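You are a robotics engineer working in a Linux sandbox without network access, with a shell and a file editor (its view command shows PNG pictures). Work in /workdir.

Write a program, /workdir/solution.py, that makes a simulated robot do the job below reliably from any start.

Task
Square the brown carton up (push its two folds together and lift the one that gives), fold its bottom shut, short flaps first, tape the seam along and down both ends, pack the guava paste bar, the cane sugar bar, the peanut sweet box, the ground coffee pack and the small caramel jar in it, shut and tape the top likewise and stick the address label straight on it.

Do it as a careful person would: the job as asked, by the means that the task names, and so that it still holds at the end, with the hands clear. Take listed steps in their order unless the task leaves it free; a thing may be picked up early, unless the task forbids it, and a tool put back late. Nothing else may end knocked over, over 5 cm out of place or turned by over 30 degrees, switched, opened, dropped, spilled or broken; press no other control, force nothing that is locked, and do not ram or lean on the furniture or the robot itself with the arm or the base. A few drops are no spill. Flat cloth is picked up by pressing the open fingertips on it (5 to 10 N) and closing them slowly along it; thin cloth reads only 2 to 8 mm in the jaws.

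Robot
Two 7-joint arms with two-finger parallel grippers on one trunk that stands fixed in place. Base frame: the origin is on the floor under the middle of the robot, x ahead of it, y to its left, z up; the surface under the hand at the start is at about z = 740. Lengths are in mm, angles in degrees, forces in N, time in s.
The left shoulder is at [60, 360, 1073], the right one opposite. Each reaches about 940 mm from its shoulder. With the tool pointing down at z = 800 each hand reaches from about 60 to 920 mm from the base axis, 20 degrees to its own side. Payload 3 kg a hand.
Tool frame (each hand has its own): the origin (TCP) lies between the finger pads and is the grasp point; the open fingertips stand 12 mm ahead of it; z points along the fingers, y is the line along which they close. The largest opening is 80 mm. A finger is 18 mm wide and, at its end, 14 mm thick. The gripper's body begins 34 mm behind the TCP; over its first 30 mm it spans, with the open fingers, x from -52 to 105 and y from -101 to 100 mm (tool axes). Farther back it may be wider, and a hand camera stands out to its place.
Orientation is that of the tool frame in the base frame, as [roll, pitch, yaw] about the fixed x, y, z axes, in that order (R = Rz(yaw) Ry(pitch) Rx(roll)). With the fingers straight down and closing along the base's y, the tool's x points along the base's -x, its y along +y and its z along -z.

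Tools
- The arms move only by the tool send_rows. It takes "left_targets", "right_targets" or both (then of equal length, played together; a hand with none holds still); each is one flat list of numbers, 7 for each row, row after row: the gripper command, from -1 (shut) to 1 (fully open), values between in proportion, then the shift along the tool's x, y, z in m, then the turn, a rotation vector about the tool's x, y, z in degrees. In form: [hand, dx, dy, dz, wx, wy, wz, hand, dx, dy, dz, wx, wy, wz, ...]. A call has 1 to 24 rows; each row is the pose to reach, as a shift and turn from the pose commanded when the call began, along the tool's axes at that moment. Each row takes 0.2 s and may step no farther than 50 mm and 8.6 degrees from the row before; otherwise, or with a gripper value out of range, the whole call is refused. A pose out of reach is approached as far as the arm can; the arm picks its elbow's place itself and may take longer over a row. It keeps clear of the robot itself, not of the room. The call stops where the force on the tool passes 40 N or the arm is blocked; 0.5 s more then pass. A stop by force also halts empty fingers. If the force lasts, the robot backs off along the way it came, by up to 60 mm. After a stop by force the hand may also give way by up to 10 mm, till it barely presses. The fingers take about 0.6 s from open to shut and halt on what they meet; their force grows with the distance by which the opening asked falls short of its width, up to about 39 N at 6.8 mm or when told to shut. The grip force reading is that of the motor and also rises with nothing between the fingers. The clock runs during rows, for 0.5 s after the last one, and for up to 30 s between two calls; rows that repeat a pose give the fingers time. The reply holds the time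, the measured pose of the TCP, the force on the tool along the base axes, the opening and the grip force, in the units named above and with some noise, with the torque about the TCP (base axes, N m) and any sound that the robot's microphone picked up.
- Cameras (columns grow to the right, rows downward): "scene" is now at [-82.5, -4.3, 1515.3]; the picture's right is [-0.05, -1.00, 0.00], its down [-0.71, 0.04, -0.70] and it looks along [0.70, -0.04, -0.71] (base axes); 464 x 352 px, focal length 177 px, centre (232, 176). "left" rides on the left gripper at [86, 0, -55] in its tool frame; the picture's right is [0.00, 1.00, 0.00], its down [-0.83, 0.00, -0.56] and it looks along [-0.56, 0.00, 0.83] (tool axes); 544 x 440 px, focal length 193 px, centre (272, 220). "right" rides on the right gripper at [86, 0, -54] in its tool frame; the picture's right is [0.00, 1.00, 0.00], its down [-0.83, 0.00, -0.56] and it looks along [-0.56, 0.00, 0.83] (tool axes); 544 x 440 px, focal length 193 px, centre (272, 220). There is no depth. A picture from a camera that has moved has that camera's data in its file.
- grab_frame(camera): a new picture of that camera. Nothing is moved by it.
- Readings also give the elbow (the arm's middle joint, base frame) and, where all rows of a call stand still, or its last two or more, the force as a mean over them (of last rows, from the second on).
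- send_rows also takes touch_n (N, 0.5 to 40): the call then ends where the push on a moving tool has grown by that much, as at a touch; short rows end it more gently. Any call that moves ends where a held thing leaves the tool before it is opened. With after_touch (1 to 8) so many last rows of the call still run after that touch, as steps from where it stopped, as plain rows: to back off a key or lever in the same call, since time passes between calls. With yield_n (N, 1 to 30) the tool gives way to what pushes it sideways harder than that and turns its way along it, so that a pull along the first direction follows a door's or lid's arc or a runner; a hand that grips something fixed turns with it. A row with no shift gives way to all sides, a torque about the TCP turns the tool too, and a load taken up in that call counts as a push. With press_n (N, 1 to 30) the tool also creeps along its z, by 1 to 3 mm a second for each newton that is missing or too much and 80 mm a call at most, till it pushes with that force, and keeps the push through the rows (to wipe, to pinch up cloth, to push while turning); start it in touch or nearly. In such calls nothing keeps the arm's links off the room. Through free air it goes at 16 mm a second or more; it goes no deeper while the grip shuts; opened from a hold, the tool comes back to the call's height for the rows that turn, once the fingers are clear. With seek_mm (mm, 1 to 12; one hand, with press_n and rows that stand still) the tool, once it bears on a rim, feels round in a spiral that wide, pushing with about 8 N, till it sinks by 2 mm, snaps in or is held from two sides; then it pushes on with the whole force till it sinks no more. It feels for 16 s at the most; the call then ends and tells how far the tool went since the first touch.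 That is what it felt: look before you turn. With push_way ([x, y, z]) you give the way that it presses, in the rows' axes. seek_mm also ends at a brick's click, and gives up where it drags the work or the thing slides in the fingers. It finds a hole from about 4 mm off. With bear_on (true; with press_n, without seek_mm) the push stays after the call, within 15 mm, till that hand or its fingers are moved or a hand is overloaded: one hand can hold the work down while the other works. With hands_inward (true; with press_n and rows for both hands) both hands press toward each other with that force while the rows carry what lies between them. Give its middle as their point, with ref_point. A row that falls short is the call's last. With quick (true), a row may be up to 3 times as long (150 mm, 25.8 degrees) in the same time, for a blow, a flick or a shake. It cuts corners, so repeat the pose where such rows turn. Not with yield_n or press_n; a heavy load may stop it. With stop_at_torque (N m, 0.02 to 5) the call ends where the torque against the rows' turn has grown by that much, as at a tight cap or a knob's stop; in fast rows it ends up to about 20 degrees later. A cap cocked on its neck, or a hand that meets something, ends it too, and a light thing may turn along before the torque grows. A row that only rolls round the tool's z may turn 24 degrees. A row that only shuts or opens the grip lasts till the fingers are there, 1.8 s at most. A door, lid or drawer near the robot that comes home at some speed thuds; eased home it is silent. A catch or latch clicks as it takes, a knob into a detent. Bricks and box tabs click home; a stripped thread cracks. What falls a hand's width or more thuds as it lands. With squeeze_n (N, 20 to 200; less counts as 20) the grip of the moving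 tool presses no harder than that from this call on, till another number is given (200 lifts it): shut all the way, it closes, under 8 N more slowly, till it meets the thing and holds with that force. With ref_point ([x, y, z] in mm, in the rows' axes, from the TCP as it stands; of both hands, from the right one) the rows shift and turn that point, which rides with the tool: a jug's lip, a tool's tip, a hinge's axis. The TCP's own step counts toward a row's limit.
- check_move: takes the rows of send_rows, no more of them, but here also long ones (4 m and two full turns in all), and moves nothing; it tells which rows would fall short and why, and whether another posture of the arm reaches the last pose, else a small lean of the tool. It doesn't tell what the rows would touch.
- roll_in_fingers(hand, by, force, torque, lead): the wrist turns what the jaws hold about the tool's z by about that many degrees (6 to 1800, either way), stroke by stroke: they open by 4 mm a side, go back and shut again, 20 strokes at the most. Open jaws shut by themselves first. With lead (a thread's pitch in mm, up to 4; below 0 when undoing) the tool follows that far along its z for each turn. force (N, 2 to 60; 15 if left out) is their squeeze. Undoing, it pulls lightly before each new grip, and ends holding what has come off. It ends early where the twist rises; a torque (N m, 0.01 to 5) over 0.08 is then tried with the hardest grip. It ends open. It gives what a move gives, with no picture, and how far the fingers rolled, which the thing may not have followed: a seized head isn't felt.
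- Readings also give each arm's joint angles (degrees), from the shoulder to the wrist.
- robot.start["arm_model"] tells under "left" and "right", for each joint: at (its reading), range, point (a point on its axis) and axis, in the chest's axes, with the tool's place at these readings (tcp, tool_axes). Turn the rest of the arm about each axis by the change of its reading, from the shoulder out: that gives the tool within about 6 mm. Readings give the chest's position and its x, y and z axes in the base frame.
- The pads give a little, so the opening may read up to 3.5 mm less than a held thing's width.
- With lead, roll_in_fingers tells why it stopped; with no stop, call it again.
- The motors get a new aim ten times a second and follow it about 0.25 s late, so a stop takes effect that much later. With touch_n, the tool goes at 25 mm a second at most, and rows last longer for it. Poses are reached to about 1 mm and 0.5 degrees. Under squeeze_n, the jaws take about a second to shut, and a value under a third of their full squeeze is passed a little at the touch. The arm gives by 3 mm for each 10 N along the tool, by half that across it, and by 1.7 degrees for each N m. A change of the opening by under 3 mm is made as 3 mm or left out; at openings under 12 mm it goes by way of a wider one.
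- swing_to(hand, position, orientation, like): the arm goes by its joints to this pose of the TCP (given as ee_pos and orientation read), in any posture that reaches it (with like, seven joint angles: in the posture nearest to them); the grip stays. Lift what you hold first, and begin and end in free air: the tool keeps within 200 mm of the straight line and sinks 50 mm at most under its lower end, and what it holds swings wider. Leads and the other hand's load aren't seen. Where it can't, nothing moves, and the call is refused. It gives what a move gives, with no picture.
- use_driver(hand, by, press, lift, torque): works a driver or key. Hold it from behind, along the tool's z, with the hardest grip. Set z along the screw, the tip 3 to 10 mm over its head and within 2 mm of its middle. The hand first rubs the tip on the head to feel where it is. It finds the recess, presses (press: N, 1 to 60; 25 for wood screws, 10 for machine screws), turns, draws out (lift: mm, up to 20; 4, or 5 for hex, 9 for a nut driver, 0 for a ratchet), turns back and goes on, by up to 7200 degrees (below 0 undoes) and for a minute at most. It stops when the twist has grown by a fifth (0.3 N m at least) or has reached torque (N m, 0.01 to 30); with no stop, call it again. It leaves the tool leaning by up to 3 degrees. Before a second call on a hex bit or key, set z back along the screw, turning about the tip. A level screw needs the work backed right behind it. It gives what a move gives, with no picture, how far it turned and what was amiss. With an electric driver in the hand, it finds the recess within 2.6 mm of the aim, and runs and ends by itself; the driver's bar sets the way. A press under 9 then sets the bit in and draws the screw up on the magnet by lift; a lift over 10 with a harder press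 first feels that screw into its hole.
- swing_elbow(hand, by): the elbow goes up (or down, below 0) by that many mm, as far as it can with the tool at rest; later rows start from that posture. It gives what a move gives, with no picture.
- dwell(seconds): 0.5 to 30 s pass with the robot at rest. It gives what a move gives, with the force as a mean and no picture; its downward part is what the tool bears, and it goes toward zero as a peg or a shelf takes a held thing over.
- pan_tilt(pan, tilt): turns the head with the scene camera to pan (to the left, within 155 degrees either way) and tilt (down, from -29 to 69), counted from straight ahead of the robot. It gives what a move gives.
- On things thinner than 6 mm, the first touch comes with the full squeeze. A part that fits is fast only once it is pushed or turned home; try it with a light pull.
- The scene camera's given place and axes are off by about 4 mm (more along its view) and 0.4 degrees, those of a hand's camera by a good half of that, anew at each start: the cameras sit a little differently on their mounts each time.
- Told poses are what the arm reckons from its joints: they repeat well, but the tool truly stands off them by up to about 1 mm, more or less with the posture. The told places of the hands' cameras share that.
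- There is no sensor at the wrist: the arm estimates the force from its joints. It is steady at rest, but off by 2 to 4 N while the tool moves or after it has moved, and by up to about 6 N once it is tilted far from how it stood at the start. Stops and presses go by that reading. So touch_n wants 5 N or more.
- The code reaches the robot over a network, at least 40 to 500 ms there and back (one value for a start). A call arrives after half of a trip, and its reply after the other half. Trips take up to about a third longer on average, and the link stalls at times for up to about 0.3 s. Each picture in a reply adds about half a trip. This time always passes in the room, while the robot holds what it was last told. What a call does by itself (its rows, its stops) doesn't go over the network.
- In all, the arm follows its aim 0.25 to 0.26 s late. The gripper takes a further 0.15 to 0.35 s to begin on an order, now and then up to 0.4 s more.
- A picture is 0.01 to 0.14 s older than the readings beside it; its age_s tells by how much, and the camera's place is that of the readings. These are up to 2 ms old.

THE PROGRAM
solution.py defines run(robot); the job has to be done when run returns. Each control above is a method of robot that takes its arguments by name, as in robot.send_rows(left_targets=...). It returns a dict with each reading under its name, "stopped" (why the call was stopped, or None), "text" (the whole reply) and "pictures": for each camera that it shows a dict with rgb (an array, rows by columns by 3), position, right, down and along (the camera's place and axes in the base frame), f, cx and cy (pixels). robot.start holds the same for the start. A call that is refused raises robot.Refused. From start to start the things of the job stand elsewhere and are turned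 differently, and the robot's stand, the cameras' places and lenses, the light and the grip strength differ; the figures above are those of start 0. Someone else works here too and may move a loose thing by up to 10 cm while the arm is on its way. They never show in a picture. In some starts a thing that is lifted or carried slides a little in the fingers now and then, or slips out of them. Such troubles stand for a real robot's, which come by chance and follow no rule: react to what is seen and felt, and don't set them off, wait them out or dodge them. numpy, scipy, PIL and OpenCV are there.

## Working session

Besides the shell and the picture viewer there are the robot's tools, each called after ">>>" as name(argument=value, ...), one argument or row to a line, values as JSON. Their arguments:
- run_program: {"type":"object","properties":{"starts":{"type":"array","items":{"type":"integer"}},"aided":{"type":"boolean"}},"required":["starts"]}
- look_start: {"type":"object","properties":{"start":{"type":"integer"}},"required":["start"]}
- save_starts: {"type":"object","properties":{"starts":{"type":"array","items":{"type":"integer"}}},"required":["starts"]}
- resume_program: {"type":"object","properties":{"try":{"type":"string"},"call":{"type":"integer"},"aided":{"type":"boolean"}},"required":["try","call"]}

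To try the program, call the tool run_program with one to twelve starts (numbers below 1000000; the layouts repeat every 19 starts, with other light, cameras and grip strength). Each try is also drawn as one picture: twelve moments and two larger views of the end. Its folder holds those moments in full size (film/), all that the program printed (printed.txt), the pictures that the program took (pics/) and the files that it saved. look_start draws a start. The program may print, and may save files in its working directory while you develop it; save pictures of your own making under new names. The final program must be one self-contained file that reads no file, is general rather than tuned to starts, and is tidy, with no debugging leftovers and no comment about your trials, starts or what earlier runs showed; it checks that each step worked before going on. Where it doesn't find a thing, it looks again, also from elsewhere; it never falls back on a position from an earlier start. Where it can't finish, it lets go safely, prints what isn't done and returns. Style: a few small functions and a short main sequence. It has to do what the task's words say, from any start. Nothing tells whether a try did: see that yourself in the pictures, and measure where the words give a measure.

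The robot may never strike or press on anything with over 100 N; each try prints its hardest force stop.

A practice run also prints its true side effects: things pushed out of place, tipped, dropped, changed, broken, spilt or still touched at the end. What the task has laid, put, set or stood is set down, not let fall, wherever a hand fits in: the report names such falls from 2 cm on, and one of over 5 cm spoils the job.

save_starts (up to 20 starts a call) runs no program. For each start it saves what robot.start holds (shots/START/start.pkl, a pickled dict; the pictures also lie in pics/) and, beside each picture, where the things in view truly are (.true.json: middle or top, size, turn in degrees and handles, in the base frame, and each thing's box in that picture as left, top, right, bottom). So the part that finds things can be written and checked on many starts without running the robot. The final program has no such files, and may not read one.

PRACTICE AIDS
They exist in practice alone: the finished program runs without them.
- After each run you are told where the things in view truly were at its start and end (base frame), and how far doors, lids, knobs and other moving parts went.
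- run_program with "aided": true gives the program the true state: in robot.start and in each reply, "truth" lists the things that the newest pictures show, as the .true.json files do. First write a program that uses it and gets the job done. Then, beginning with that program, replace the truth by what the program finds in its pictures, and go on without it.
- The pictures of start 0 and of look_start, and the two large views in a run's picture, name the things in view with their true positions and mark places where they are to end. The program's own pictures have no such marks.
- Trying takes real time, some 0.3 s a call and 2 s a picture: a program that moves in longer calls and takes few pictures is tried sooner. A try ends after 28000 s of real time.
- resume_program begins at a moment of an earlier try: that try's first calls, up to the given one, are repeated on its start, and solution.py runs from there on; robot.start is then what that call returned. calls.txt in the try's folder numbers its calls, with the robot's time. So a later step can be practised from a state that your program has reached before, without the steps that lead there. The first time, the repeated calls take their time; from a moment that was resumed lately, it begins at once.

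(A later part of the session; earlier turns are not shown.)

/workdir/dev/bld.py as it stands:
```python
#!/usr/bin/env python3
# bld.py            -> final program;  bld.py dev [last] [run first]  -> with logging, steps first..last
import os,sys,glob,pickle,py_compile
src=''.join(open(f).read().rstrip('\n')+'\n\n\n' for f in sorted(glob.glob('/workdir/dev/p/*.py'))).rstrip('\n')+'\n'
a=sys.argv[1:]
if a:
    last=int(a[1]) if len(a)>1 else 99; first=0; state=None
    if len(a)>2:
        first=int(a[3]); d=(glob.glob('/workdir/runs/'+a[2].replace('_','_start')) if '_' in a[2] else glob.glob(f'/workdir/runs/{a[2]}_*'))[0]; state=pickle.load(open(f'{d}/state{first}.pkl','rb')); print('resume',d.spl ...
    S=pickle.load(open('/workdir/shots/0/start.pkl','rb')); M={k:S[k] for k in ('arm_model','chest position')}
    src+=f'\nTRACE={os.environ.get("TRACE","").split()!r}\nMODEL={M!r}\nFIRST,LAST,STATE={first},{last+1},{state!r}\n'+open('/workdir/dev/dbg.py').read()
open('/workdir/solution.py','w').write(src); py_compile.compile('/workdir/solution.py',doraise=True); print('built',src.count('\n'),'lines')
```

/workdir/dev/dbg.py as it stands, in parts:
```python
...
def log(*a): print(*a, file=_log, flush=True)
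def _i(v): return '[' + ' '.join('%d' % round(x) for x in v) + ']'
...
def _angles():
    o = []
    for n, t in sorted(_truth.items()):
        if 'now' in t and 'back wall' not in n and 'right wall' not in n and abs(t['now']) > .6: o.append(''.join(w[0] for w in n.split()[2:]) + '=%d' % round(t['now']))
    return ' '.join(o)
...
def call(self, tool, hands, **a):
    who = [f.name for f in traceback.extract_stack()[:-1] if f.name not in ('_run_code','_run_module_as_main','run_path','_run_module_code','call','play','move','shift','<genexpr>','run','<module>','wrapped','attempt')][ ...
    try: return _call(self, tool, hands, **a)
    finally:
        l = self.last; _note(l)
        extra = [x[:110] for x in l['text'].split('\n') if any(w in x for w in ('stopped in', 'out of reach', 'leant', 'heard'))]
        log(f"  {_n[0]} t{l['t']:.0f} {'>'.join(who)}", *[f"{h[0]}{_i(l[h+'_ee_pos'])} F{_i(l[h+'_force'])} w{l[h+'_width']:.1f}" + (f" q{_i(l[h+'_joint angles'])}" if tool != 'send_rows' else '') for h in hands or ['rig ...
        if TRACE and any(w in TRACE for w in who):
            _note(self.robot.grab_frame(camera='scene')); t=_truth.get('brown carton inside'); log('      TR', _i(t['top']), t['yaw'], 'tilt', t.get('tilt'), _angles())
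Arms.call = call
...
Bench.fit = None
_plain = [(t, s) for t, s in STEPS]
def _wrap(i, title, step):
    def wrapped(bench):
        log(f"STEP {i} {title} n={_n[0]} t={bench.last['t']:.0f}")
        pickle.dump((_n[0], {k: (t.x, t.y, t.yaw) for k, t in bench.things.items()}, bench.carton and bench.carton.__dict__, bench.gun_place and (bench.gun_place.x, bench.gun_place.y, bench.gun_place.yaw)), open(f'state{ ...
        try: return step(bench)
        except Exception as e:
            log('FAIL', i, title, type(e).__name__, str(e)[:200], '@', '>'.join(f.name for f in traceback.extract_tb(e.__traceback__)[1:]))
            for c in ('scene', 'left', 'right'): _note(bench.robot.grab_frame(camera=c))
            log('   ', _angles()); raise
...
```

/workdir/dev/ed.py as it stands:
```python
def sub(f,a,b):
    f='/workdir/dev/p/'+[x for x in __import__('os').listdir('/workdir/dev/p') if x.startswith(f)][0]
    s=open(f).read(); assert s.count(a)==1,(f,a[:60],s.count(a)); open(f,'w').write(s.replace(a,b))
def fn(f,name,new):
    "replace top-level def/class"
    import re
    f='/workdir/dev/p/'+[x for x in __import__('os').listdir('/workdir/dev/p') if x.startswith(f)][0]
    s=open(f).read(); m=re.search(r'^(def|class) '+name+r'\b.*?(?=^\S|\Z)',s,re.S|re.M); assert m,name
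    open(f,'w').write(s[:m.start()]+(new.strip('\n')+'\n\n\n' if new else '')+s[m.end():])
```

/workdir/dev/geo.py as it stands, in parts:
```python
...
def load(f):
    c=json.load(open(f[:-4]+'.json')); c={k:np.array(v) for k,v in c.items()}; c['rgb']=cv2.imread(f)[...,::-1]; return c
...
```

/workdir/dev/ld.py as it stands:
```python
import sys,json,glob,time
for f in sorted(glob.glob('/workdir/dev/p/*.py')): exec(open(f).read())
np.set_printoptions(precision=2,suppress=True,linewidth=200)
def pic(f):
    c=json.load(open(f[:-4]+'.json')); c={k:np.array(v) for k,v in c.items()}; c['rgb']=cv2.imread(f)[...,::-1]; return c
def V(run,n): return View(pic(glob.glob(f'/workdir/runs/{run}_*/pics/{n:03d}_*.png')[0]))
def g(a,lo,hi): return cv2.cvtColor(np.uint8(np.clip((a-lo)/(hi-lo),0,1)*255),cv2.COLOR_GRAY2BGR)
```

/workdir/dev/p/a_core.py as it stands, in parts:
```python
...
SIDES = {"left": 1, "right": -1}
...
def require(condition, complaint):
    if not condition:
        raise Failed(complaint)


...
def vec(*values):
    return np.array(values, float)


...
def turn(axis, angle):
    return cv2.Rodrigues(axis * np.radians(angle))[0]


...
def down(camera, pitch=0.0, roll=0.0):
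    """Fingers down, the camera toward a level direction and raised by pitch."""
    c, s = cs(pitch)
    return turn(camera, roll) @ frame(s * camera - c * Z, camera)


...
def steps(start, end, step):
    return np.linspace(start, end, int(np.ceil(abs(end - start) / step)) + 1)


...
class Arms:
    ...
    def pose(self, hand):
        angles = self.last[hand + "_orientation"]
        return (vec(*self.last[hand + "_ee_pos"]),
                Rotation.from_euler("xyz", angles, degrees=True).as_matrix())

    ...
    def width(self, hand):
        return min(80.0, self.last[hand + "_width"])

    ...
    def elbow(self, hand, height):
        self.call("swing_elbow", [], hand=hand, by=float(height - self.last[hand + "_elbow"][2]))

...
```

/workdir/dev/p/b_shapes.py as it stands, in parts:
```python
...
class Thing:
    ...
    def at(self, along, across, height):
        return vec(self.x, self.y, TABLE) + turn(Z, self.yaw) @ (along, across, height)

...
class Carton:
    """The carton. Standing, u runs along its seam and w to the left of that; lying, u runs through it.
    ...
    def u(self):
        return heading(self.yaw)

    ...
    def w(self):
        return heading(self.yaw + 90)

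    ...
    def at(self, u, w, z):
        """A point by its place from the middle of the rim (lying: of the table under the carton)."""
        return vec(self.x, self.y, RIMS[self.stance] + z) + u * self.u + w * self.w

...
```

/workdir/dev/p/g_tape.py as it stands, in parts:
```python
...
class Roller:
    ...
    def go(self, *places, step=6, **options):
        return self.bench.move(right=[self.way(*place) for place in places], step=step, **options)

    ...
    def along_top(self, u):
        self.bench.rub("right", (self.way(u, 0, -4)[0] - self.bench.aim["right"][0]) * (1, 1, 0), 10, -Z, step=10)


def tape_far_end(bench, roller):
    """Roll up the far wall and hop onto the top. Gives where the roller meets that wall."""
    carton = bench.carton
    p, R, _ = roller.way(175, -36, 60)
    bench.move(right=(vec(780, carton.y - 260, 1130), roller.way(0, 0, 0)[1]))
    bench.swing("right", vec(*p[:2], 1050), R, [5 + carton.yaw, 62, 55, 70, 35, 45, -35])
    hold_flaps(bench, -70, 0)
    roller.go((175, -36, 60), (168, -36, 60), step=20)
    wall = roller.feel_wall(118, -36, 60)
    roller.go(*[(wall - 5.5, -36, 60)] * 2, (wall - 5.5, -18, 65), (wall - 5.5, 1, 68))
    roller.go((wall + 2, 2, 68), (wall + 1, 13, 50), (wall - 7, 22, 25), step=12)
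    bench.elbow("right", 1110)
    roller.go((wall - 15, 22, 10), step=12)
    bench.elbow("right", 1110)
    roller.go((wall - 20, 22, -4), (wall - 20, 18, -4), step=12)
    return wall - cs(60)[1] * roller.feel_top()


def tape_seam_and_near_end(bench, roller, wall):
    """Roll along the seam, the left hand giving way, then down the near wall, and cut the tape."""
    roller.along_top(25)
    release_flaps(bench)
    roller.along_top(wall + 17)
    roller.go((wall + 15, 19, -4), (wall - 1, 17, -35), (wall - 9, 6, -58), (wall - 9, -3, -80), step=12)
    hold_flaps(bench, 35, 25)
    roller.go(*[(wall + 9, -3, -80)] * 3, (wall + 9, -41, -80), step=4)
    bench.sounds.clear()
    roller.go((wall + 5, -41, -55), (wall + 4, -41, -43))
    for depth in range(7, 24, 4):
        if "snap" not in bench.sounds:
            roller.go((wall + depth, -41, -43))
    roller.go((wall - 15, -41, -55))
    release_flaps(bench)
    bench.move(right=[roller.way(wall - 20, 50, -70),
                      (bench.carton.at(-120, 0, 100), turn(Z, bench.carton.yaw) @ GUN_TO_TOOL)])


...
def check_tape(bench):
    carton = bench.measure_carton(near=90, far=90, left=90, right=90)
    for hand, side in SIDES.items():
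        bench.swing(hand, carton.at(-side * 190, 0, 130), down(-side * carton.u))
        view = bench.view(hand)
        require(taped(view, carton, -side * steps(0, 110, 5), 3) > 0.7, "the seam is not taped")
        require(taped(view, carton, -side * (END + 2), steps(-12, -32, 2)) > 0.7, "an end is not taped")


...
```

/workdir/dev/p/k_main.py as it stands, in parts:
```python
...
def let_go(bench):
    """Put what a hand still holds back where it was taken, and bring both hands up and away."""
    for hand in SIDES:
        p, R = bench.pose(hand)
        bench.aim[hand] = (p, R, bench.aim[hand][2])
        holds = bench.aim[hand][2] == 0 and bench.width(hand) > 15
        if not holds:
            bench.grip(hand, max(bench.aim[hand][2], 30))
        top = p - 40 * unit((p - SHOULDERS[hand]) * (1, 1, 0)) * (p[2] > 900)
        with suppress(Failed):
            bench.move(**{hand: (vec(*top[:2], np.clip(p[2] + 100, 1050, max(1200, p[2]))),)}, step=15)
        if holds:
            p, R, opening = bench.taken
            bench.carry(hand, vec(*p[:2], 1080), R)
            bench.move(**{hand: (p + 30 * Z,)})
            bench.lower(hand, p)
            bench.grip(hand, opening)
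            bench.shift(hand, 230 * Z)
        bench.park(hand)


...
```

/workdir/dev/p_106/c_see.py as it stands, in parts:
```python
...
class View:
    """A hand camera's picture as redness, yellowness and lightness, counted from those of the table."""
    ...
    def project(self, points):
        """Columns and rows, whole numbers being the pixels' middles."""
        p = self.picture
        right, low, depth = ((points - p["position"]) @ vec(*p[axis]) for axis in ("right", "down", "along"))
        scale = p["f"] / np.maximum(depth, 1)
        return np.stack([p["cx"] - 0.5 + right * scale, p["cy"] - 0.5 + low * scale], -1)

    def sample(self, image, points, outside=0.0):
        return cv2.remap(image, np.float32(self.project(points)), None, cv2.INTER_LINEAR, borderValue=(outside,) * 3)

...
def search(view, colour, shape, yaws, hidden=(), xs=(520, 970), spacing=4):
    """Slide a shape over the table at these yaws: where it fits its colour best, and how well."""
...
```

```bash
cd /workdir/dev; grep -B9 -A1 "156 t311" /workdir/runs/107_start12/log.txt | cut -c1-130; for r in 105_start26 106_start12 106_start15 106_start5 106_start8 107_start24 107_start33 107_start27; do echo -n "$r: "; grep -A2 "feel_wall>go" /workdir/runs/$r/log.txt | grep -v "^--" | python3 -c "
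import sys,re
L=sys.stdin.read().split('\n'); o=[]
for i,l in enumerate(L):
    if 'feel_wall>go' in l and i+2<len(L) and 'tape_far_end' in L[i+2]:
        F=re.search(r'F\[(.*?)\]',L[i+2]).group(1); w=re.search(r' w([\d.]+)',L[i+2]).group(1)
        o.append(f\"{L[i+1].split()[-1]}{'R' if 'rip' in l else '-'}{L[i+2].count('rip')} F{F} w{w}\")
print(' | '.join(o))"; done
```

```text
FELT feel_wall 135.2
  149 t296 tape_far_end>go r[853 -224 967] F[6 -3 -6] w22.4 heard: rip
  150 t299 tape_far_end>go r[800 -163 1102] F[2 0 -4] w22.0
  151 t302 tape_far_end>elbow r[800 -164 1102] F[2 0 -4] w22.0 q[-51 83 89 98 -65 22 8]
  152 t304 tape_far_end>go r[765 -126 1123] F[2 2 -4] w22.0
  153 t305 tape_far_end>elbow r[765 -126 1123] F[2 3 -5] w22.0 q[-51 83 93 102 -91 27 20]
  154 t307 tape_far_end>go r[732 -91 1130] F[4 -1 -2] w22.0 heard: rip
  155 t309 feel_top>press r[732 -91 1129] F[6 -2 6] w22.0
FELT feel_top 1.1
  156 t311 along_top>rub r[671 -23 1123] F[6 -2 2] w32.9
  157 t313 tape_seam_and_near_end>release_flaps l[594 61 966] F[0 0 -2] w80.1 heard: snap
105_start26: 
106_start12: 141.1R1 F6 -4 -5 w22.8 | 141.3R1 F7 -5 -5 w22.4 | 141.1R1 F6 -5 -5 w22.8 | 137.8R1 F6 -4 -6 w22.4 | 139.8R1 F5 -5 -5 w22.8 | 141.2R1 F7 -4 -5 w22.8 | 139.1R1 F6 -3 -5 w22.8
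106_start15: 135.0R1 F-1 -2 0 w22.0 | 137.9R2 F2 -5 -1 w22.0 | 137.5R1 F2 -5 0 w22.0
106_start5: 138.6R1 F9 -3 -2 w22.0
106_start8: 141.9R1 F5 -4 -4 w21.8
107_start24: 131.1R1 F2 -5 -7 w21.8 | 137.4R1 F1 -5 -8 w21.8 | 139.5R1 F-2 -6 -3 w21.8 | 138.3R1 F-2 -6 -3 w21.8
107_start33: 132.8R1 F4 -8 -2 w22.4 | 130.7R1 F-1 -3 2 w22.0 | 131.7R1 F3 -8 1 w22.4 | 131.5R1 F-1 -4 2 w22.0 | 133.6R1 F4 -6 0 w22.4
107_start27: 142.0R1 F4 -3 -6 w22.0 | 141.1R1 F4 -4 -7 w22.0 | 134.5R1 F0 0 -3 w22.0 | 142.7R1 F5 -2 -5 w22.0
```

```bash
cd /workdir/dev; grep -E "FIT .* card" /workdir/runs/107_start12/log.txt | sed -n '8,12p' | cut -c1-170; python3 - <<'P'
from ed import sub,fn
sub('g_','''    roller.go((wall + 2, 2, 68), (wall + 1, 13, 50), (wall - 7, 22, 25), step=12)
    bench.elbow("right", 1110)
    roller.go((wall - 15, 22, 10), step=12)
    bench.elbow("right", 1110)
    roller.go((wall - 20, 22, -4), (wall - 20, 18, -4), step=12)
''','''    roller.go((wall + 2, 2, 68), (wall + 1, 15, 50), (wall - 7, 26, 25), step=12)
    bench.elbow("right", 1110)
    roller.go((wall - 15, 26, 10), step=12)
    bench.elbow("right", 1110)
    roller.go((54 + 0.4 * wall, 26, -4), (54 + 0.4 * wall, 22, -4), step=12)
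''')
sub('g_','''-Z, step=10)
''','''-Z, step=10)
        require(self.bench.width("right") < 25, "the roller has caught")
''')
sub('g_','''    roller.along_top(wall + 17)
''','''    for u in (-30, -60, -80, -100, wall + 17):
        roller.along_top(u)
''')
sub('g_','carton.at(-side * 190, 0, 130), down(-side * carton.u))','carton.at(-side * 170, 0, 150), down(-side * carton.u, -15))')
sub('k_','''    for hand in SIDES:
        p, R = bench.pose(hand)''','''    for hand in ("right", "left"):
        p, R = bench.pose(hand)''')
s=open('dbg.py').read()
s=s.replace("open(f'state{i}.pkl', 'wb'))","open(f'state{i}.pkl' if i not in _begun else f'state{i}_{_n[0]}.pkl', 'wb')); _begun.add(i)").replace("_plain = [","_begun = set()\n_plain = [")
s=s.replace("t=_truth.get('brown carton inside'); log('      TR', _i(t['top']), t['yaw'], 'tilt', t.get('tilt'), _angles())","t=_truth.get('brown carton inside'); w=_truth.get('brown carton back wall'); c=self.carton; loc=lambda p: _i(turn(Z,-c.yaw)@(vec(*p)-c.at(0,0,0))); log('      TR', loc(t['top']), loc(w['centre']), t['yaw'], 'tilt', t.get('tilt'), _angles())")
open('dbg.py','w').write(s)
P
TRACE="fold fold_long_flaps along_top feel_top" ./bld.py dev 7
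```

```text
FIT 100 card 0.97 bottom up 638 7 -47.7 c90 flaps [78 82 -49 9] | true in [637 5 921] yaw 134.0 bw [571 -51 876] bbf=10 fbf=-48 ftf=2 lbf=66 lw=88 rbf=86
FIT 120 card 0.98 bottom up 641 9 -47.5 c91 flaps [91 86 43 48] | true in [638 4 921] yaw 132.0 bw [572 -53 876] bbf=49 btf=1 fbf=40 ftf=1 lbf=88 lw=89 rbf=88
FIT 182 card 0.03 bottom up 613 169 -89.1 c180 flaps [179 180 3 180] | true in [260 175 39] yaw 76.0 bw [437 81 864] bbf=90 btf=1 fbf=90 ftf=1 lbf=90 lw=89 rbf=90
FIT 186 card 0.06 bottom up 604 158 -90.5 c180 flaps [180 180 2 180] | true in [261 175 39] yaw 76.0 bw [437 81 864] bbf=90 btf=1 fbf=90 ftf=1 lbf=90 lw=89 rbf=90
FIT 196 card 0.02 bottom up 608 202 -90.3 c180 flaps [178 180 2 180] | true in [261 176 39] yaw 76.0 bw [437 81 864] bbf=90 btf=1 fbf=90 ftf=1 lbf=90 lw=89 rbf=90
built 1503 lines
```

>>> run_program(
  starts=[27,12,33],
  aided=true,
)

```text
start 27: the program ran to its end; ended at 874 s after 420 calls; force stops 0; side effects: none; picture: runs/108_start27/film.png
truly, at the start (base frame, mm): brown carton middle [682.0, 75.0, 742.0], turned -75.0 degrees; guava paste bar middle [616.0, 301.0, 756.0], turned -99.0 degrees; brown carton inside top [639.0, 63.0, 828.0], turned -75.0 degrees; cane sugar bar middle [697.0, 403.0, 754.0], turned 104.0 degrees; peanut sweet box middle [918.0, 271.0, 757.0], turned 93.0 degrees; ground coffee pack middle [830.0, 305.0, 759.0], turned -80.0 degrees; small caramel jar middle [715.0, 301.0, 770.0], turned -162.0 degrees; address label middle [880.0, -528.0, 815.0], turned -54.0 degrees; brown carton back bottom flap middle [636.0, -114.0, 752.0], turned to 0.0 degrees (shut 90.0, open 0.0); brown carton back wall middle [727.0, -89.0, 752.0], turned to 178.0 degrees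 (shut 90.0, open 0.0); brown carton left bottom flap middle [586.0, 85.0, 749.0], turned to 0.0 degrees (shut 90.0, open 0.0); brown carton left wall middle [673.0, 109.0, 749.0], turned to 2.0 degrees (shut 90.0, open 0.0); brown carton back top flap middle [817.0, -65.0, 752.0], turned to 0.0 degrees (shut 90.0, open 0.0); brown carton front bottom flap middle [592.0, 50.0, 742.0], turned to 0.0 degrees (shut 90.0, open 0.0); red tape gun middle [803.0, -317.0, 769.0], turned 2.0 degrees; brown carton left top flap middle [760.0, 132.0, 749.0], turned to 0.0 degrees (shut 90.0, open 0.0)
truly, at the end (base frame, mm): brown carton middle [689.0, 60.0, 876.0], turned 138.0 degrees; guava paste bar middle [616.0, 301.0, 756.0], turned -99.0 degrees; brown carton inside top [632.0, -5.0, 921.0], turned 138.0 degrees; cane sugar bar middle [697.0, 403.0, 754.0], turned 104.0 degrees; peanut sweet box middle [918.0, 271.0, 757.0], turned 93.0 degrees; ground coffee pack middle [830.0, 305.0, 759.0], turned -80.0 degrees; small caramel jar middle [715.0, 301.0, 770.0], turned -162.0 degrees; address label middle [880.0, -528.0, 815.0], turned -54.0 degrees; brown carton left bottom flap middle [689.0, -55.0, 923.0], turned to 90.0 degrees (shut 90.0, open 0.0); brown carton right bottom flap middle [570.0, 48.0, 923.0], turned to 90.0 degrees (shut 90.0, open 0.0); brown carton back bottom flap middle [599.0, -34.0, 927.0], turned to 90.3 degrees (shut 90.0, open 0.0); brown carton right wall middle [539.0, 78.0, 876.0], turned to 88.4 degrees (shut 90.0, open 0.0); brown carton left wall middle [721.0, -84.0, 876.0], turned to 88.4 degrees (shut 90.0, open 0.0); brown carton back wall middle [570.0, -67.0, 876.0], turned to 91.6 degrees (shut 90.0, open 0.0); brown carton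 front bottom flap middle [661.0, 28.0, 927.0], turned to 90.3 degrees (shut 90.0, open 0.0); red tape gun middle [801.0, -318.0, 769.0], turned 0.0 degrees
truly, parts that move: brown carton back bottom flap turns from 90 (shut) to 0 (open) degrees: 0 at the start, -98.3 to 90.3 on the way, 90.3 at the end; brown carton back wall turns from 90 (shut) to 0 (open) degrees: 178 at the start, 45 to 178 on the way, 91.6 at the end; brown carton left bottom flap turns from 90 (shut) to 0 (open) degrees: 0 at the start, 0 to 125.9 on the way, 90 at the end; brown carton left wall turns from 90 (shut) to 0 (open) degrees: 2 at the start, 2 to 135 on the way, 88.4 at the end; brown carton back top flap turns from 90 (shut) to 0 (open) degrees: 0 at the start, -0.4 to 0.5 on the way, -0.1 at the end; brown carton front bottom flap turns from 90 (shut) to 0 (open) degrees: 0 at the start, -97.9 to 90.3 on the way, 90.3 at the end; brown carton left top flap turns from 90 (shut) to 0 (open) degrees: 0 at the start, 0 to 0.1 on the way, 0 at the end; brown carton front top flap turns from 90 (shut) to 0 (open) degrees: 0 at the start, -0.8 to 2.3 on the way, 1.2 at the end
Trouble at 'spread the long bottom flaps': the long flaps do not stay spread
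Trouble at 'tape the bottom': it slipped out of the fingers
Trouble at 'tape the bottom': the seam is not taped
Trouble at 'tape the bottom': it slipped out of the fingers
Trouble at 'tape the bottom': it slipped out of the fingers
Trouble at 'tape the bottom': the seam is not taped
Not done:

start 12: the program ran to its end; ended at 1024 s after 559 calls; force stops 0; side effects: none; picture: runs/108_start12/film.png
truly, at the start (base frame, mm): brown carton middle [664.0, 110.0, 742.0], turned -76.0 degrees; guava paste bar middle [606.0, 307.0, 756.0], turned -79.0 degrees; brown carton inside top [621.0, 99.0, 828.0], turned -76.0 degrees; cane sugar bar middle [773.0, 333.0, 754.0], turned -78.0 degrees; peanut sweet box middle [928.0, 256.0, 757.0], turned -74.0 degrees; ground coffee pack middle [875.0, 444.0, 759.0], turned 156.0 degrees; small caramel jar middle [601.0, 459.0, 770.0], turned -116.0 degrees; address label middle [737.0, -512.0, 815.0], turned -61.0 degrees; brown carton back bottom flap middle [615.0, -78.0, 752.0], turned to 0.0 degrees (shut 90.0, open 0.0); brown carton front bottom flap middle [573.0, 87.0, 742.0], turned to 0.0 degrees (shut 90.0, open 0.0); brown carton left bottom flap middle [568.0, 122.0, 749.0], turned to 0.0 degrees (shut 90.0, open 0.0)
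truly, at the end (base frame, mm): brown carton middle [684.0, 63.0, 876.0], turned 138.0 degrees; guava paste bar middle [606.0, 307.0, 756.0], turned -79.0 degrees; brown carton inside top [626.0, -2.0, 921.0], turned 138.0 degrees; cane sugar bar middle [773.0, 333.0, 754.0], turned -78.0 degrees; peanut sweet box middle [928.0, 256.0, 757.0], turned -74.0 degrees; ground coffee pack middle [875.0, 444.0, 759.0], turned 156.0 degrees; small caramel jar middle [601.0, 459.0, 770.0], turned -116.0 degrees; address label middle [737.0, -512.0, 815.0], turned -61.0 degrees; brown carton right bottom flap middle [566.0, 50.0, 923.0], turned to 90.0 degrees (shut 90.0, open 0.0); brown carton left bottom flap middle [684.0, -53.0, 923.0], turned to 90.0 degrees (shut 90.0, open 0.0); brown carton back bottom flap middle [595.0, -33.0, 927.0], turned to 90.3 degrees (shut 90.0, open 0.0); brown carton right wall middle [534.0, 80.0, 876.0], turned to 89.0 degrees (shut 90.0, open 0.0); brown carton front bottom flap middle [655.0, 30.0, 927.0], turned to 90.3 degrees (shut 90.0, open 0.0); brown carton left wall middle [716.0, -82.0, 876.0], turned to 89.0 degrees (shut 90.0, open 0.0); brown carton back wall middle [566.0, -65.0, 876.0], turned to 91.0 degrees (shut 90.0, open 0.0); red tape gun middle [760.0, -318.0, 769.0], turned 4.0 degrees
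truly, parts that move: brown carton back bottom flap turns from 90 (shut) to 0 (open) degrees: 0 at the start, -96.4 to 90.3 on the way, 90.3 at the end; brown carton front bottom flap turns from 90 (shut) to 0 (open) degrees: 0 at the start, -97.1 to 90.3 on the way, 90.3 at the end; brown carton left bottom flap turns from 90 (shut) to 0 (open) degrees: 0 at the start, 0 to 125.8 on the way, 90 at the end; brown carton left wall turns from 90 (shut) to 0 (open) degrees: 2 at the start, 2 to 135 on the way, 89 at the end; brown carton left top flap turns from 90 (shut) to 0 (open) degrees: 0 at the start, 0 to 0 on the way, 0 at the end; brown carton front top flap turns from 90 (shut) to 0 (open) degrees: 0 at the start, -1.1 to 2.1 on the way, 1.7 at the end; brown carton back wall turns from 90 (shut) to 0 (open) degrees: 178 at the start, 45 to 178 on the way, 91 at the end; brown carton back top flap turns from 90 (shut) to 0 (open) degrees: 0 at the start, -0.4 to 1.7 on the way, -0.4 at the end
Trouble at 'tape the bottom': the seam is not taped
Trouble at 'tape the bottom': the seam is not taped
Trouble at 'tape the bottom': the seam is not taped
Trouble at 'tape the bottom': the seam is not taped
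Trouble at 'tape the bottom': the seam is not taped
Not done:

start 33: the program ran to its end; ended at 477 s after 305 calls; force stops 0; side effects: none; picture: runs/108_start33/film.png
truly, at the start (base frame, mm): guava paste bar middle [571.0, 178.0, 756.0], turned -99.0 degrees; brown carton inside top [682.0, 0.0, 828.0], turned -93.0 degrees; cane sugar bar middle [662.0, 209.0, 754.0], turned -66.0 degrees; peanut sweet box middle [845.0, 184.0, 757.0], turned -68.0 degrees; ground coffee pack middle [815.0, 351.0, 759.0], turned -49.0 degrees; small caramel jar middle [576.0, 306.0, 770.0], turned -73.0 degrees; address label middle [660.0, -624.0, 815.0], turned -85.0 degrees; brown carton back bottom flap middle [622.0, -166.0, 752.0], turned to 0.0 degrees (shut 90.0, open 0.0); brown carton right bottom flap middle [624.0, -202.0, 745.0], turned to -0.0 degrees (shut 90.0, open 0.0); brown carton back wall middle [716.0, -172.0, 752.0], turned to 178.0 degrees (shut 90.0, open 0.0); brown carton front bottom flap middle [633.0, 3.0, 742.0], turned to 0.0 degrees (shut 90.0, open 0.0); brown carton left bottom flap middle [639.0, 38.0, 749.0], turned to 0.0 degrees (shut 90.0, open 0.0); brown carton left wall middle [728.0, 33.0, 749.0], turned to 2.0 degrees (shut 90.0, open 0.0); brown carton back top flap middle [810.0, -178.0, 752.0], turned to 0.0 degrees (shut 90.0, open 0.0); brown carton front top flap middle [820.0, -8.0, 742.0], turned to 0.0 degrees (shut 90.0, open 0.0); red tape gun middle [741.0, -424.0, 769.0], turned 8.0 degrees
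truly, at the end (base frame, mm): brown carton middle [678.0, 52.0, 876.0], turned 138.0 degrees; guava paste bar middle [690.0, 370.0, 756.0], turned -180.0 degrees; brown carton inside top [620.0, -13.0, 921.0], turned 138.0 degrees; cane sugar bar middle [691.0, 280.0, 754.0], turned 0.0 degrees; peanut sweet box middle [845.0, 184.0, 757.0], turned -68.0 degrees; ground coffee pack middle [815.0, 351.0, 759.0], turned -49.0 degrees; small caramel jar middle [576.0, 306.0, 770.0], turned -73.0 degrees; address label middle [660.0, -624.0, 815.0], turned -85.0 degrees; brown carton right bottom flap middle [560.0, 40.0, 923.0], turned to 90.0 degrees (shut 90.0, open 0.0); brown carton left bottom flap middle [678.0, -64.0, 923.0], turned to 90.0 degrees (shut 90.0, open 0.0); brown carton right wall middle [528.0, 69.0, 876.0], turned to 89.3 degrees (shut 90.0, open 0.0); brown carton left wall middle [710.0, -93.0, 876.0], turned to 89.3 degrees (shut 90.0, open 0.0); brown carton back bottom flap middle [589.0, -44.0, 927.0], turned to 90.3 degrees (shut 90.0, open 0.0); brown carton front bottom flap middle [649.0, 20.0, 927.0], turned to 90.2 degrees (shut 90.0, open 0.0); brown carton back wall middle [561.0, -76.0, 876.0], turned to 90.7 degrees (shut 90.0, open 0.0); brown carton right top flap middle [528.0, 69.0, 787.0], turned to -0.0 degrees (shut 90.0, open 0.0)
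truly, parts that move: brown carton back bottom flap turns from 90 (shut) to 0 (open) degrees: 0 at the start, -97 to 90.3 on the way, 90.3 at the end; brown carton right bottom flap turns from 90 (shut) to 0 (open) degrees: -0 at the start, -0 to 121.1 on the way, 90 at the end; brown carton back wall turns from 90 (shut) to 0 (open) degrees: 178 at the start, 45 to 178 on the way, 90.7 at the end; brown carton front bottom flap turns from 90 (shut) to 0 (open) degrees: 0 at the start, -96.8 to 90.3 on the way, 90.2 at the end; brown carton left bottom flap turns from 90 (shut) to 0 (open) degrees: 0 at the start, 0 to 124.8 on the way, 90 at the end; brown carton left wall turns from 90 (shut) to 0 (open) degrees: 2 at the start, 2 to 135 on the way, 89.3 at the end; brown carton back top flap turns from 90 (shut) to 0 (open) degrees: 0 at the start, -0.3 to 1 on the way, 0.3 at the end; brown carton front top flap turns from 90 (shut) to 0 (open) degrees: 0 at the start, -0.6 to 1.8 on the way, 1.6 at the end
Trouble at 'fold the long bottom flaps': stopped in row 6 (left hand): the arm was blocked (hand on something outside); the commanded pose is now the measured one
Trouble at 'fold the long bottom flaps': stopped in row 5 (left hand): the arm was blocked (hand on something outside); the commanded pose is now the measured one
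```

```bash
cd /workdir/dev; for s in 12 27 33; do echo == $s; awk '/STEP 7/{n++} n==1' /workdir/runs/108_start$s/log.txt | grep -E "FELT|TR|along_top|feel_top|snap|FAIL" | cut -c1-120 | sed 's/bbf.*lw=/lw=/; s/tape_seam_and_near_end/ts/' | head -24; done; grep -h "FELT taped" /workdir/runs/108_start*/log.txt | tr '\n' ' '
```

```text
== 12
FELT feel_wall 142.1
  161 t266 feel_top>press r[708 -98 1136] F[2 1 5] w22.0
      TR [1 -5 -6] [0 -91 -51] 135.0 tilt None lw=89 rbf=90
FELT feel_top 8.3
  163 t268 along_top>rub r[649 -37 1135] F[2 1 6] w22.0 heard: rip, rip
      TR [1 -5 -6] [0 -91 -51] 135.0 tilt None lw=89 rbf=90
  167 t275 along_top>rub r[611 4 1135] F[3 -1 8] w22.0 heard: rip
      TR [1 -4 -6] [0 -91 -51] 135.0 tilt None lw=89 rbf=90
  169 t277 along_top>rub r[589 25 1135] F[2 1 5] w22.0 heard: rip
      TR [1 -4 -6] [0 -91 -51] 135.0 tilt None lw=89 rbf=90
  171 t278 along_top>rub r[574 39 1135] F[3 1 5] w22.0 heard: rip
      TR [-1 -5 -5] [-2 -92 -50] 135.0 tilt None lw=89 rbf=90
  173 t279 along_top>rub r[561 54 1135] F[1 0 4] w22.0
      TR [-9 -9 -2] [-7 -94 -48] 135.0 tilt None lw=89 rbf=90
  175 t280 along_top>rub r[548 67 1134] F[2 1 3] w22.0 heard: rip
      TR [-15 -11 1] [-12 -96 -47] 135.0 tilt None lw=89 rbf=90
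  185 t306 ts>go r[455 162 1047] F[2 3 -4] w22.4 heard: snap
FELT taped 1.00
FELT taped 1.00
FELT taped 0.57
FAIL 7 tape the bottom Failed the seam is not taped @ tape_shut>check_tape>require
== 27
FAIL 7 tape the bottom Slipped it slipped out of the fingers @ tape_shut>take_gun>move><genexpr>>play>call>call
== 33
FELT feel_wall 134.8
  264 t401 feel_top>press r[716 -91 1126] F[-2 -1 4] w22.0 heard: rip
      TR [-1 -4 -6] [-6 -90 -51] 138.0 tilt None lw=89 rbf=90
FELT feel_top -1.1
  266 t404 along_top>rub r[653 -38 1126] F[-1 -1 5] w22.0 heard: rip
      TR [-1 -4 -6] [-6 -90 -51] 138.0 tilt None lw=89 rbf=90
  270 t411 along_top>rub r[612 -2 1126] F[-1 -2 3] w22.0 heard: rip
      TR [-1 -4 -6] [-6 -90 -51] 138.0 tilt None lw=89 rbf=90
  272 t412 along_top>rub r[589 17 1126] F[-1 -2 4] w22.0 heard: rip
      TR [-1 -4 -6] [-6 -90 -51] 138.0 tilt None lw=89 rbf=90
  274 t413 along_top>rub r[573 32 1126] F[-2 -3 8] w22.0 heard: rip
      TR [-2 -4 -5] [-7 -91 -50] 138.0 tilt None lw=89 rbf=90
  276 t414 along_top>rub r[558 43 1126] F[-1 -2 5] w22.0 heard: rip
      TR [-7 -6 -3] [-11 -91 -49] 138.0 tilt None lw=89 rbf=90
  278 t416 along_top>rub r[544 56 1125] F[-1 -2 3] w22.0
      TR [-11 -6 -2] [-12 -93 -48] 138.0 tilt None lw=89 rbf=90
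  289 t441 ts>go r[450 135 1041] F[-3 2 1] w23.2 heard: snap
FELT taped 1.00
FELT taped 1.00
FELT taped 0.74
FELT taped 1.00
FELT taped 1.00 FELT taped 1.00 FELT taped 0.57 FELT taped 1.00 FELT taped 1.00 FELT taped 0.57 FELT taped 1.00 FELT taped 1.00 FELT taped 0.61 FELT taped 1.00 FELT taped 1.00 FELT taped 0.61 FELT taped 1.00 FELT taped 1.00 FELT taped 0.61 FELT taped 0.74 FELT taped 1.00 FELT taped 0.57 FELT taped 1.00 FELT taped 1.00 FELT taped 0.57 FELT taped 1.00 FELT taped 1.00 FELT taped 0.74 FELT taped 1.00 
```

```bash
cd /workdir/dev; cat > tc.py <<'P'
from ld import *
import pickle,re
rows=[]
for run in sys.argv[1:]:
    d=f'/workdir/runs/{run}'; L=open(d+'/log.txt').read().split('\n'); fits=[]
    fs=sorted(glob.glob(d+'/pics/*_right.png')); 
    i=next(i for i,l in enumerate(L) if l.startswith('FELT taped')); n=int([l for l in L[:i] if l.startswith('FIT') and 'card' in l][-1].split()[1])
    c=Carton(**pickle.load(open(f'{d}/fit{n:03d}.pkl','rb'))[2]); ims=[]
    for hand,side in SIDES.items():
        for f in sorted(glob.glob(d+f'/pics/*_{hand}.png')):
            p=pic(f); 
            if abs(p['position'][2]-c.at(0,0,181)[2])<8 and abs((p['position']-c.at(0,0,0))@c.u+side*267)<15:
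                v=View(p); im=np.ascontiguousarray(p['rgb'][...,::-1]).copy()
                pts=np.array([[c.at(-side*u,w,3) for u in steps(0,110,10)] for w in (0,-48,48)])
                for q in v.project(pts).reshape(-1,2): cv2.circle(im,tuple(int(round(x)) for x in q),1,(0,255,0),-1)
                print(run,hand,v.sample(v.tints[...,0]+v.tints[...,1],pts).round(2)[:2]); ims.append(im[90:330,130:414]); break
    rows.append(np.hstack(ims))
cv2.imwrite('/tmp/u.png',np.hstack(rows))
P
python3 tc.py 108_start12 108_start33
```

```text
108_start12 left [[1.01 1.01 1.01 1.   0.93 0.95 0.96 0.89 0.97 0.94 0.98 0.91]
 [0.46 0.46 0.49 0.48 0.48 0.47 0.51 0.48 0.48 0.47 0.46 0.45]]
108_start12 right [[0.39 0.43 0.47 0.52 0.56 0.6  0.62 0.63 0.63 0.62 0.62 0.6 ]
 [0.48 0.47 0.47 0.46 0.49 0.47 0.48 0.47 0.46 0.47 0.46 0.44]]
108_start33 left [[1.09 1.1  1.1  1.1  1.1  1.1  1.09 1.09 1.09 1.08 1.07 1.06]
 [0.53 0.53 0.54 0.55 0.55 0.56 0.56 0.54 0.53 0.54 0.53 0.52]]
108_start33 right [[0.6  0.6  0.64 0.69 0.72 0.72 0.76 0.76 0.77 0.75 0.75 0.7 ]
 [0.54 0.52 0.55 0.52 0.53 0.54 0.52 0.52 0.51 0.51 0.5  0.49]]
```

View /tmp/u.png

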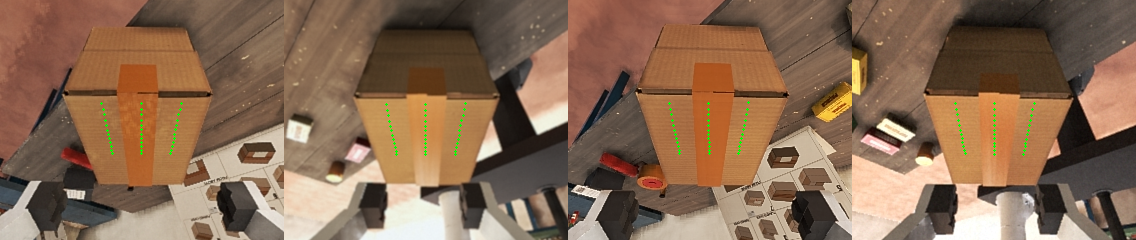

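```bash
cd /workdir/dev; awk '/STEP 6/{n++} n==1' /workdir/runs/108_start33/log.txt | cut -c1-130 | sed 's/fold_long_flaps/flf/; s/tilt None//' | head -34; grep -B1 "STEP 6" /workdir/runs/108_start33/log.txt | head -1 | cut -c1-170; echo; grep -B6 -m1 "FAIL 4" /workdir/runs/108_start27/log.txt | cut -c1-170; grep -B3 "FAIL 7.*Slipped" /workdir/runs/108_start27/log.txt | cut -c1-130
```

```text
STEP 6 fold the long bottom flaps n=108 t=204
  109 t206 flf>swing l[692 56 1097] F[0 1 0] w49.8 q[26 28 -1 76 0 76 -106]
      TR [-4 -2 -6] [-5 -89 -51] 138.0  bbf=-48 btf=1 fbf=-48 lbf=65 lw=90 rbf=63
  111 t208 flf>swing r[501 -163 1097] F[0 -2 1] w50.2 q[21 -17 2 136 6 52 -30]
      TR [-4 -2 -6] [-5 -89 -51] 138.0  bbf=-48 btf=1 fbf=-48 lbf=65 lw=90 rbf=63
  113 t210 shut_long_flaps>flf l[658 19 992] F[-1 1 1] w80.0
      TR [-4 -2 -6] [-5 -89 -51] 138.0  bbf=-48 btf=1 fbf=-48 lbf=65 lw=90 rbf=63
  115 t212 shut_long_flaps>flf l[659 19 934] F[0 0 3] w79.4
      TR [-7 -1 -6] [-7 -88 -51] 139.0  bbf=-48 btf=1 fbf=-48 lbf=92 lw=90 rbf=92
  117 t214 flf>fold r[502 -162 948] F[1 0 1] w50.2
      TR [-6 -1 -6] [-7 -88 -51] 139.0  bbf=-48 btf=1 fbf=-48 lbf=92 lw=90 rbf=92
  119 t217 flf>fold r[546 -111 997] F[-2 -2 0] w50.4
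      TR [-6 0 -5] [-8 -87 -48] 139.0  bbf=-20 btf=1 fbf=-48 lbf=92 lw=90 rbf=92
  121 t218 flf>fold r[560 -97 1004] F[-2 -2 1] w50.2
      TR [-6 0 -5] [-8 -87 -48] 139.0  bbf=-1 btf=1 fbf=-48 lbf=92 lw=90 rbf=92
  123 t219 flf>fold r[572 -82 1000] F[-2 -2 2] w50.2
      TR [-6 0 -6] [-8 -87 -51] 139.0  bbf=16 btf=1 fbf=-48 ftf=1 lbf=92 lw=90 rbf=92
  125 t221 flf>fold r[584 -69 989] F[-1 -1 5] w50.2
      TR [-6 0 -6] [-8 -87 -51] 139.0  bbf=34 btf=1 fbf=-48 ftf=1 lbf=92 lw=90 rbf=92
  127 t222 flf>fold r[590 -62 980] F[-2 -1 7] w50.2
      TR [-6 0 -6] [-8 -87 -51] 139.0  bbf=46 btf=1 fbf=-48 ftf=1 lbf=92 lw=89 rbf=92
  129 t224 flf>fold r[594 -57 970] F[-2 0 9] w50.4
      TR [-6 0 -6] [-8 -88 -51] 139.0  bbf=55 btf=1 fbf=-48 ftf=1 lbf=92 lw=89 rbf=92
  131 t226 flf>fold r[599 -51 953] F[-1 0 7] w50.4 stopped in row 6 (left hand): the arm was blocked (hand on somethin
      TR [-6 0 -6] [-8 -87 -51] 139.0  bbf=79 btf=1 fbf=-48 ftf=1 lbf=91 lw=89 rbf=91
FAIL 6 fold the long bottom flaps Failed stopped in row 6 (left hand): the arm was blocked (hand on something outside); the comman
    bbf=79 fbf=-48 ftf=1 lbf=91 lw=89 rbf=91
  136 t227 let_go>grip r[599 -51 953] F[-2 0 7] w50.4
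  137 t230 let_go r[565 -71 1049] F[0 -1 2] w50.2
  138 t232 park>swing r[620 -331 1100] F[0 -1 0] w50.2 q[-30 1 34 113 -1 66 4]
  139 t234 let_go>grip l[659 18 936] F[0 1 2] w80.0
  140 t236 let_go l[624 38 1048] F[1 0 0] w80.0
  141 t239 park>swing l[620 330 1100] F[0 0 -1] w80.0 q[9 1 -6 113 0 66 3]
  142 t242 measure_carton>swing l[600 201 1190] F[0 2 0] w80.0 q[12 -3 -3 107 22 74 -86]
FIT 107 card 0.98 bottom up 626 -19 -41.0 c90 flaps [81 84 -52 -52] | true in [622 -18 921] yaw 138.0 bw [564 -83 876] bbf=-48 btf=1 fbf=-48 ftf=1 lbf=65 lw=90 rbf=63

  56 t125 spread>swing r[561 -110 1131] F[2 -2 -1] w28.1 q[20 -6 5 120 5 55 -22]
  57 t131 spread_long_flaps>spread l[730 86 934] F[-3 -2 6] w49.9 r[501 -111 935] F[1 1 7] w50.2
  58 t133 spread_long_flaps>spread l[669 64 1119] F[-1 1 1] w49.9 r[481 -91 1120] F[0 0 -1] w50.2
  59 t135 measure_carton>swing l[600 208 1190] F[-1 -2 2] w49.9 q[4 -3 5 107 23 74 -87]
  60 t138 measure_carton>swing r[600 -233 1190] F[0 1 -2] w50.2 q[15 -4 -9 108 22 74 -89]
FIT 61 card 0.93 bottom up 615 -6 -45.5 c87 flaps [-4 3 -23 -50] | true in [617 -13 921] yaw 135.0 bw [546 -63 876] bbf=-49 fbf=-49 lw=85
FAIL 4 spread the long bottom flaps Failed the long flaps do not stay spread @ spread_long_flaps>require
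  153 t288 take>grip r[756 -336 769] F[0 -2 0] w22.0
  154 t290 tape_shut>take_gun r[756 -336 798] F[-1 -1 -6] w22.0
  155 t291 tape_shut>take_gun r[756 -335 920] F[-1 0 -2] w0.0 stopped in row 4 (right hand): the held thing left the tool; the com
FAIL 7 tape the bottom Slipped it slipped out of the fingers @ tape_shut>take_gun>move><genexpr>>play>call>call
--
  297 t603 tape_seam_and_near_end>release_flaps l[620 395 1093] F[-1 -2 2] w80.0
  298 t607 tape_shut>tape_seam_and_near_end r[533 80 1028] F[0 0 -3] w22.0
  299 t611 tape_shut>put_gun_down r[757 -338 971] F[0 -1 -1] w0.0 heard: thud stopped in row 15 (right hand): the held thing left 
FAIL 7 tape the bottom Slipped it slipped out of the fingers @ tape_shut>put_gun_down>move><genexpr>>play>call>call
--
  331 t678 hold_gun>take r[751 -337 770] F[-1 -2 -1] w40.0
  332 t680 take>grip r[751 -337 769] F[-1 -2 0] w22.0
  333 t682 tape_shut>take_gun r[752 -337 801] F[0 -2 1] w0.0 stopped in row 4 (right hand): the held thing left the tool; the comm
FAIL 7 tape the bottom Slipped it slipped out of the fingers @ tape_shut>take_gun>shift>move><genexpr>>play>call>call
```

```bash
cd /workdir/runs/108_start33; grep -n -m3 -i blocked calls.txt | cut -c1-300; grep -n "133\b" calls.txt | head -3 | cut -c1-200;  python3 - <<'P'
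import glob,cv2,json,numpy as np
fs=sorted(glob.glob('pics/*.png')); 
for i,f in enumerate(fs[:-2]):
    if 'scene' in f and 'left' in fs[i+1] and 'right' in fs[i+2] and i>10: print(fs[i:i+3]); break
a=cv2.imread(fs[i])[90:230,150:300]; a=cv2.resize(a,None,fx=440/140,fy=440/140,interpolation=cv2.INTER_CUBIC)
cv2.imwrite('/tmp/u.png',np.hstack([a[:440],cv2.imread(fs[i+1]),cv2.imread(fs[i+2])]))
P
grep -h -B1 "blocked" /workdir/runs/10[5-8]_*/log.txt | grep -E "blocked" | cut -c1-150
```

```text
133:133 225.6 s grab_frame
['pics/158_scene.png', 'pics/159_left.png', 'pics/160_right.png']
  88 t175 fold_long_flaps>fold r[589 -51 971] F[-1 1 5] w50.4 stopped in row 2 (left hand): the arm was blocked (hand on something outside); the comma
FAIL 5 fold the long bottom flaps Failed stopped in row 2 (left hand): the arm was blocked (hand on something outside); the commanded pose is now the 
  88 t174 fold_long_flaps>fold r[584 -46 974] F[-1 1 3] w50.4 stopped in row 2 (left hand): the arm was blocked (hand on something outside); the comma
FAIL 6 fold the long bottom flaps Failed stopped in row 2 (left hand): the arm was blocked (hand on something outside); the commanded pose is now the 
  117 t241 fold_long_flaps>fold r[599 -43 958] F[-3 0 3] w50.3 stopped in row 5 (left hand): the arm was blocked (hand on something outside); the comm
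FAIL 6 fold the long bottom flaps Failed stopped in row 5 (left hand): the arm was blocked (hand on something outside); the commanded pose is now the 
  140 t268 fold_long_flaps>fold r[585 -52 969] F[-3 -1 6] w50.0 stopped in row 3 (left hand): the arm was blocked (hand on something outside); the com
FAIL 6 fold the long bottom flaps Failed stopped in row 3 (left hand): the arm was blocked (hand on something outside); the commanded pose is now the 
  131 t226 fold_long_flaps>fold r[599 -51 953] F[-1 0 7] w50.4 stopped in row 6 (left hand): the arm was blocked (hand on something outside); the comm
FAIL 6 fold the long bottom flaps Failed stopped in row 6 (left hand): the arm was blocked (hand on something outside); the commanded pose is now the 
  168 t267 fold_long_flaps>fold r[592 -50 959] F[-1 -1 5] w50.4 stopped in row 5 (left hand): the arm was blocked (hand on something outside); the com
FAIL 6 fold the long bottom flaps Failed stopped in row 5 (left hand): the arm was blocked (hand on something outside); the commanded pose is now the 
```

View /tmp/u.png

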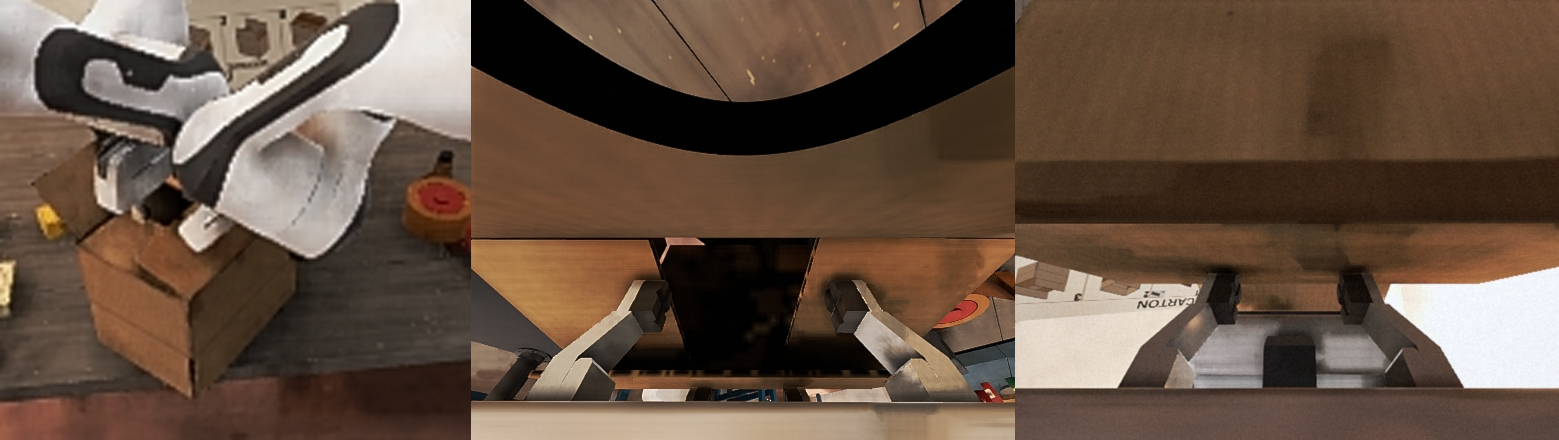

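```bash
cd /workdir/dev; for s in 12 27; do awk '/STEP 6/{n++} /STEP 7/{n=9} n==1' /workdir/runs/108_start$s/log.txt | grep TR | awk '{printf "%s %s %s; ", $2,$3,$4}'; echo; done; awk '/STEP 6/{n++} /STEP 7/{n=9} n==2||n==3' /workdir/runs/108_start33/log.txt | grep TR | awk '{printf "%s %s %s; ", $2,$3,$4}'; echo; python3 - <<'P'
from ld import *
import pickle
pics,g,c,t=pickle.load(open('/workdir/runs/108_start27/fit061.pkl','rb')); print(g,c)
P
cp /workdir/runs/108_start27/fit061_card.jpg /tmp/u.jpg
```

```text
[2 -2 -6]; [2 -2 -6]; [2 -2 -6]; [2 -2 -6]; [2 -2 -6]; [2 0 -4]; [2 0 -4]; [2 0 -6]; [2 0 -6]; [2 0 -6]; [2 0 -6]; [2 0 -6]; [2 0 -6]; [2 0 -6]; [3 -1 -6]; [2 -2 -6]; [2 -2 -6]; [2 -2 -6]; [2 -2 -6]; [3 -1 -6]; [3 -1 -6]; [0 -2 -6]; 
[1 -2 -6]; [1 -2 -6]; [1 -2 -6]; [0 -2 -6]; [-1 -3 -6]; [-1 0 -4]; [-1 0 -4]; [-1 0 -6]; [-1 0 -6]; [-1 0 -6]; [-1 0 -6]; [-1 0 -6]; [-1 1 -6]; [-1 1 -6]; [-1 0 -6]; [-1 0 -6]; [-1 0 -6]; [0 1 -6]; [0 1 -6]; [0 1 -6]; [0 1 -6]; [1 0 -6]; 
[0 0 -6]; [0 0 -6]; [0 0 -6]; [0 0 -6]; [0 0 -6]; [0 0 -6]; [0 0 -6]; [0 0 -6]; [0 0 -6]; [0 0 -6]; [-1 1 -6]; [-1 1 -6]; [0 1 -6]; [0 1 -6]; [0 1 -6]; [0 1 -6]; [0 1 -6]; [0 1 -6]; [0 1 -6]; [0 1 -6]; [0 1 -6]; [0 1 -6]; [0 1 -6]; [-1 2 -6]; [0 2 -6]; [-1 2 -6]; [0 1 -6]; [0 1 -6]; [0 1 -6]; [0 1 -6]; [0 1 -6]; [-1 2 -6]; [-1 2 -6]; [-1 0 -6]; 
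{'x': 614.75, 'y': -13, 'yaw': np.float64(-45.45), 'stance': 'bottom up', 'corner': 82.75, 'near': 0.0, 'far': 1.0, 'left': -50, 'right': -50} {'x': 614.75, 'y': -5.5, 'yaw': np.float64(-45.45), 'stance': 'bottom up', 'corner': 86.75, 'near': -3.5, 'far': 3.0, 'left': -23.0, 'right': -50}
```

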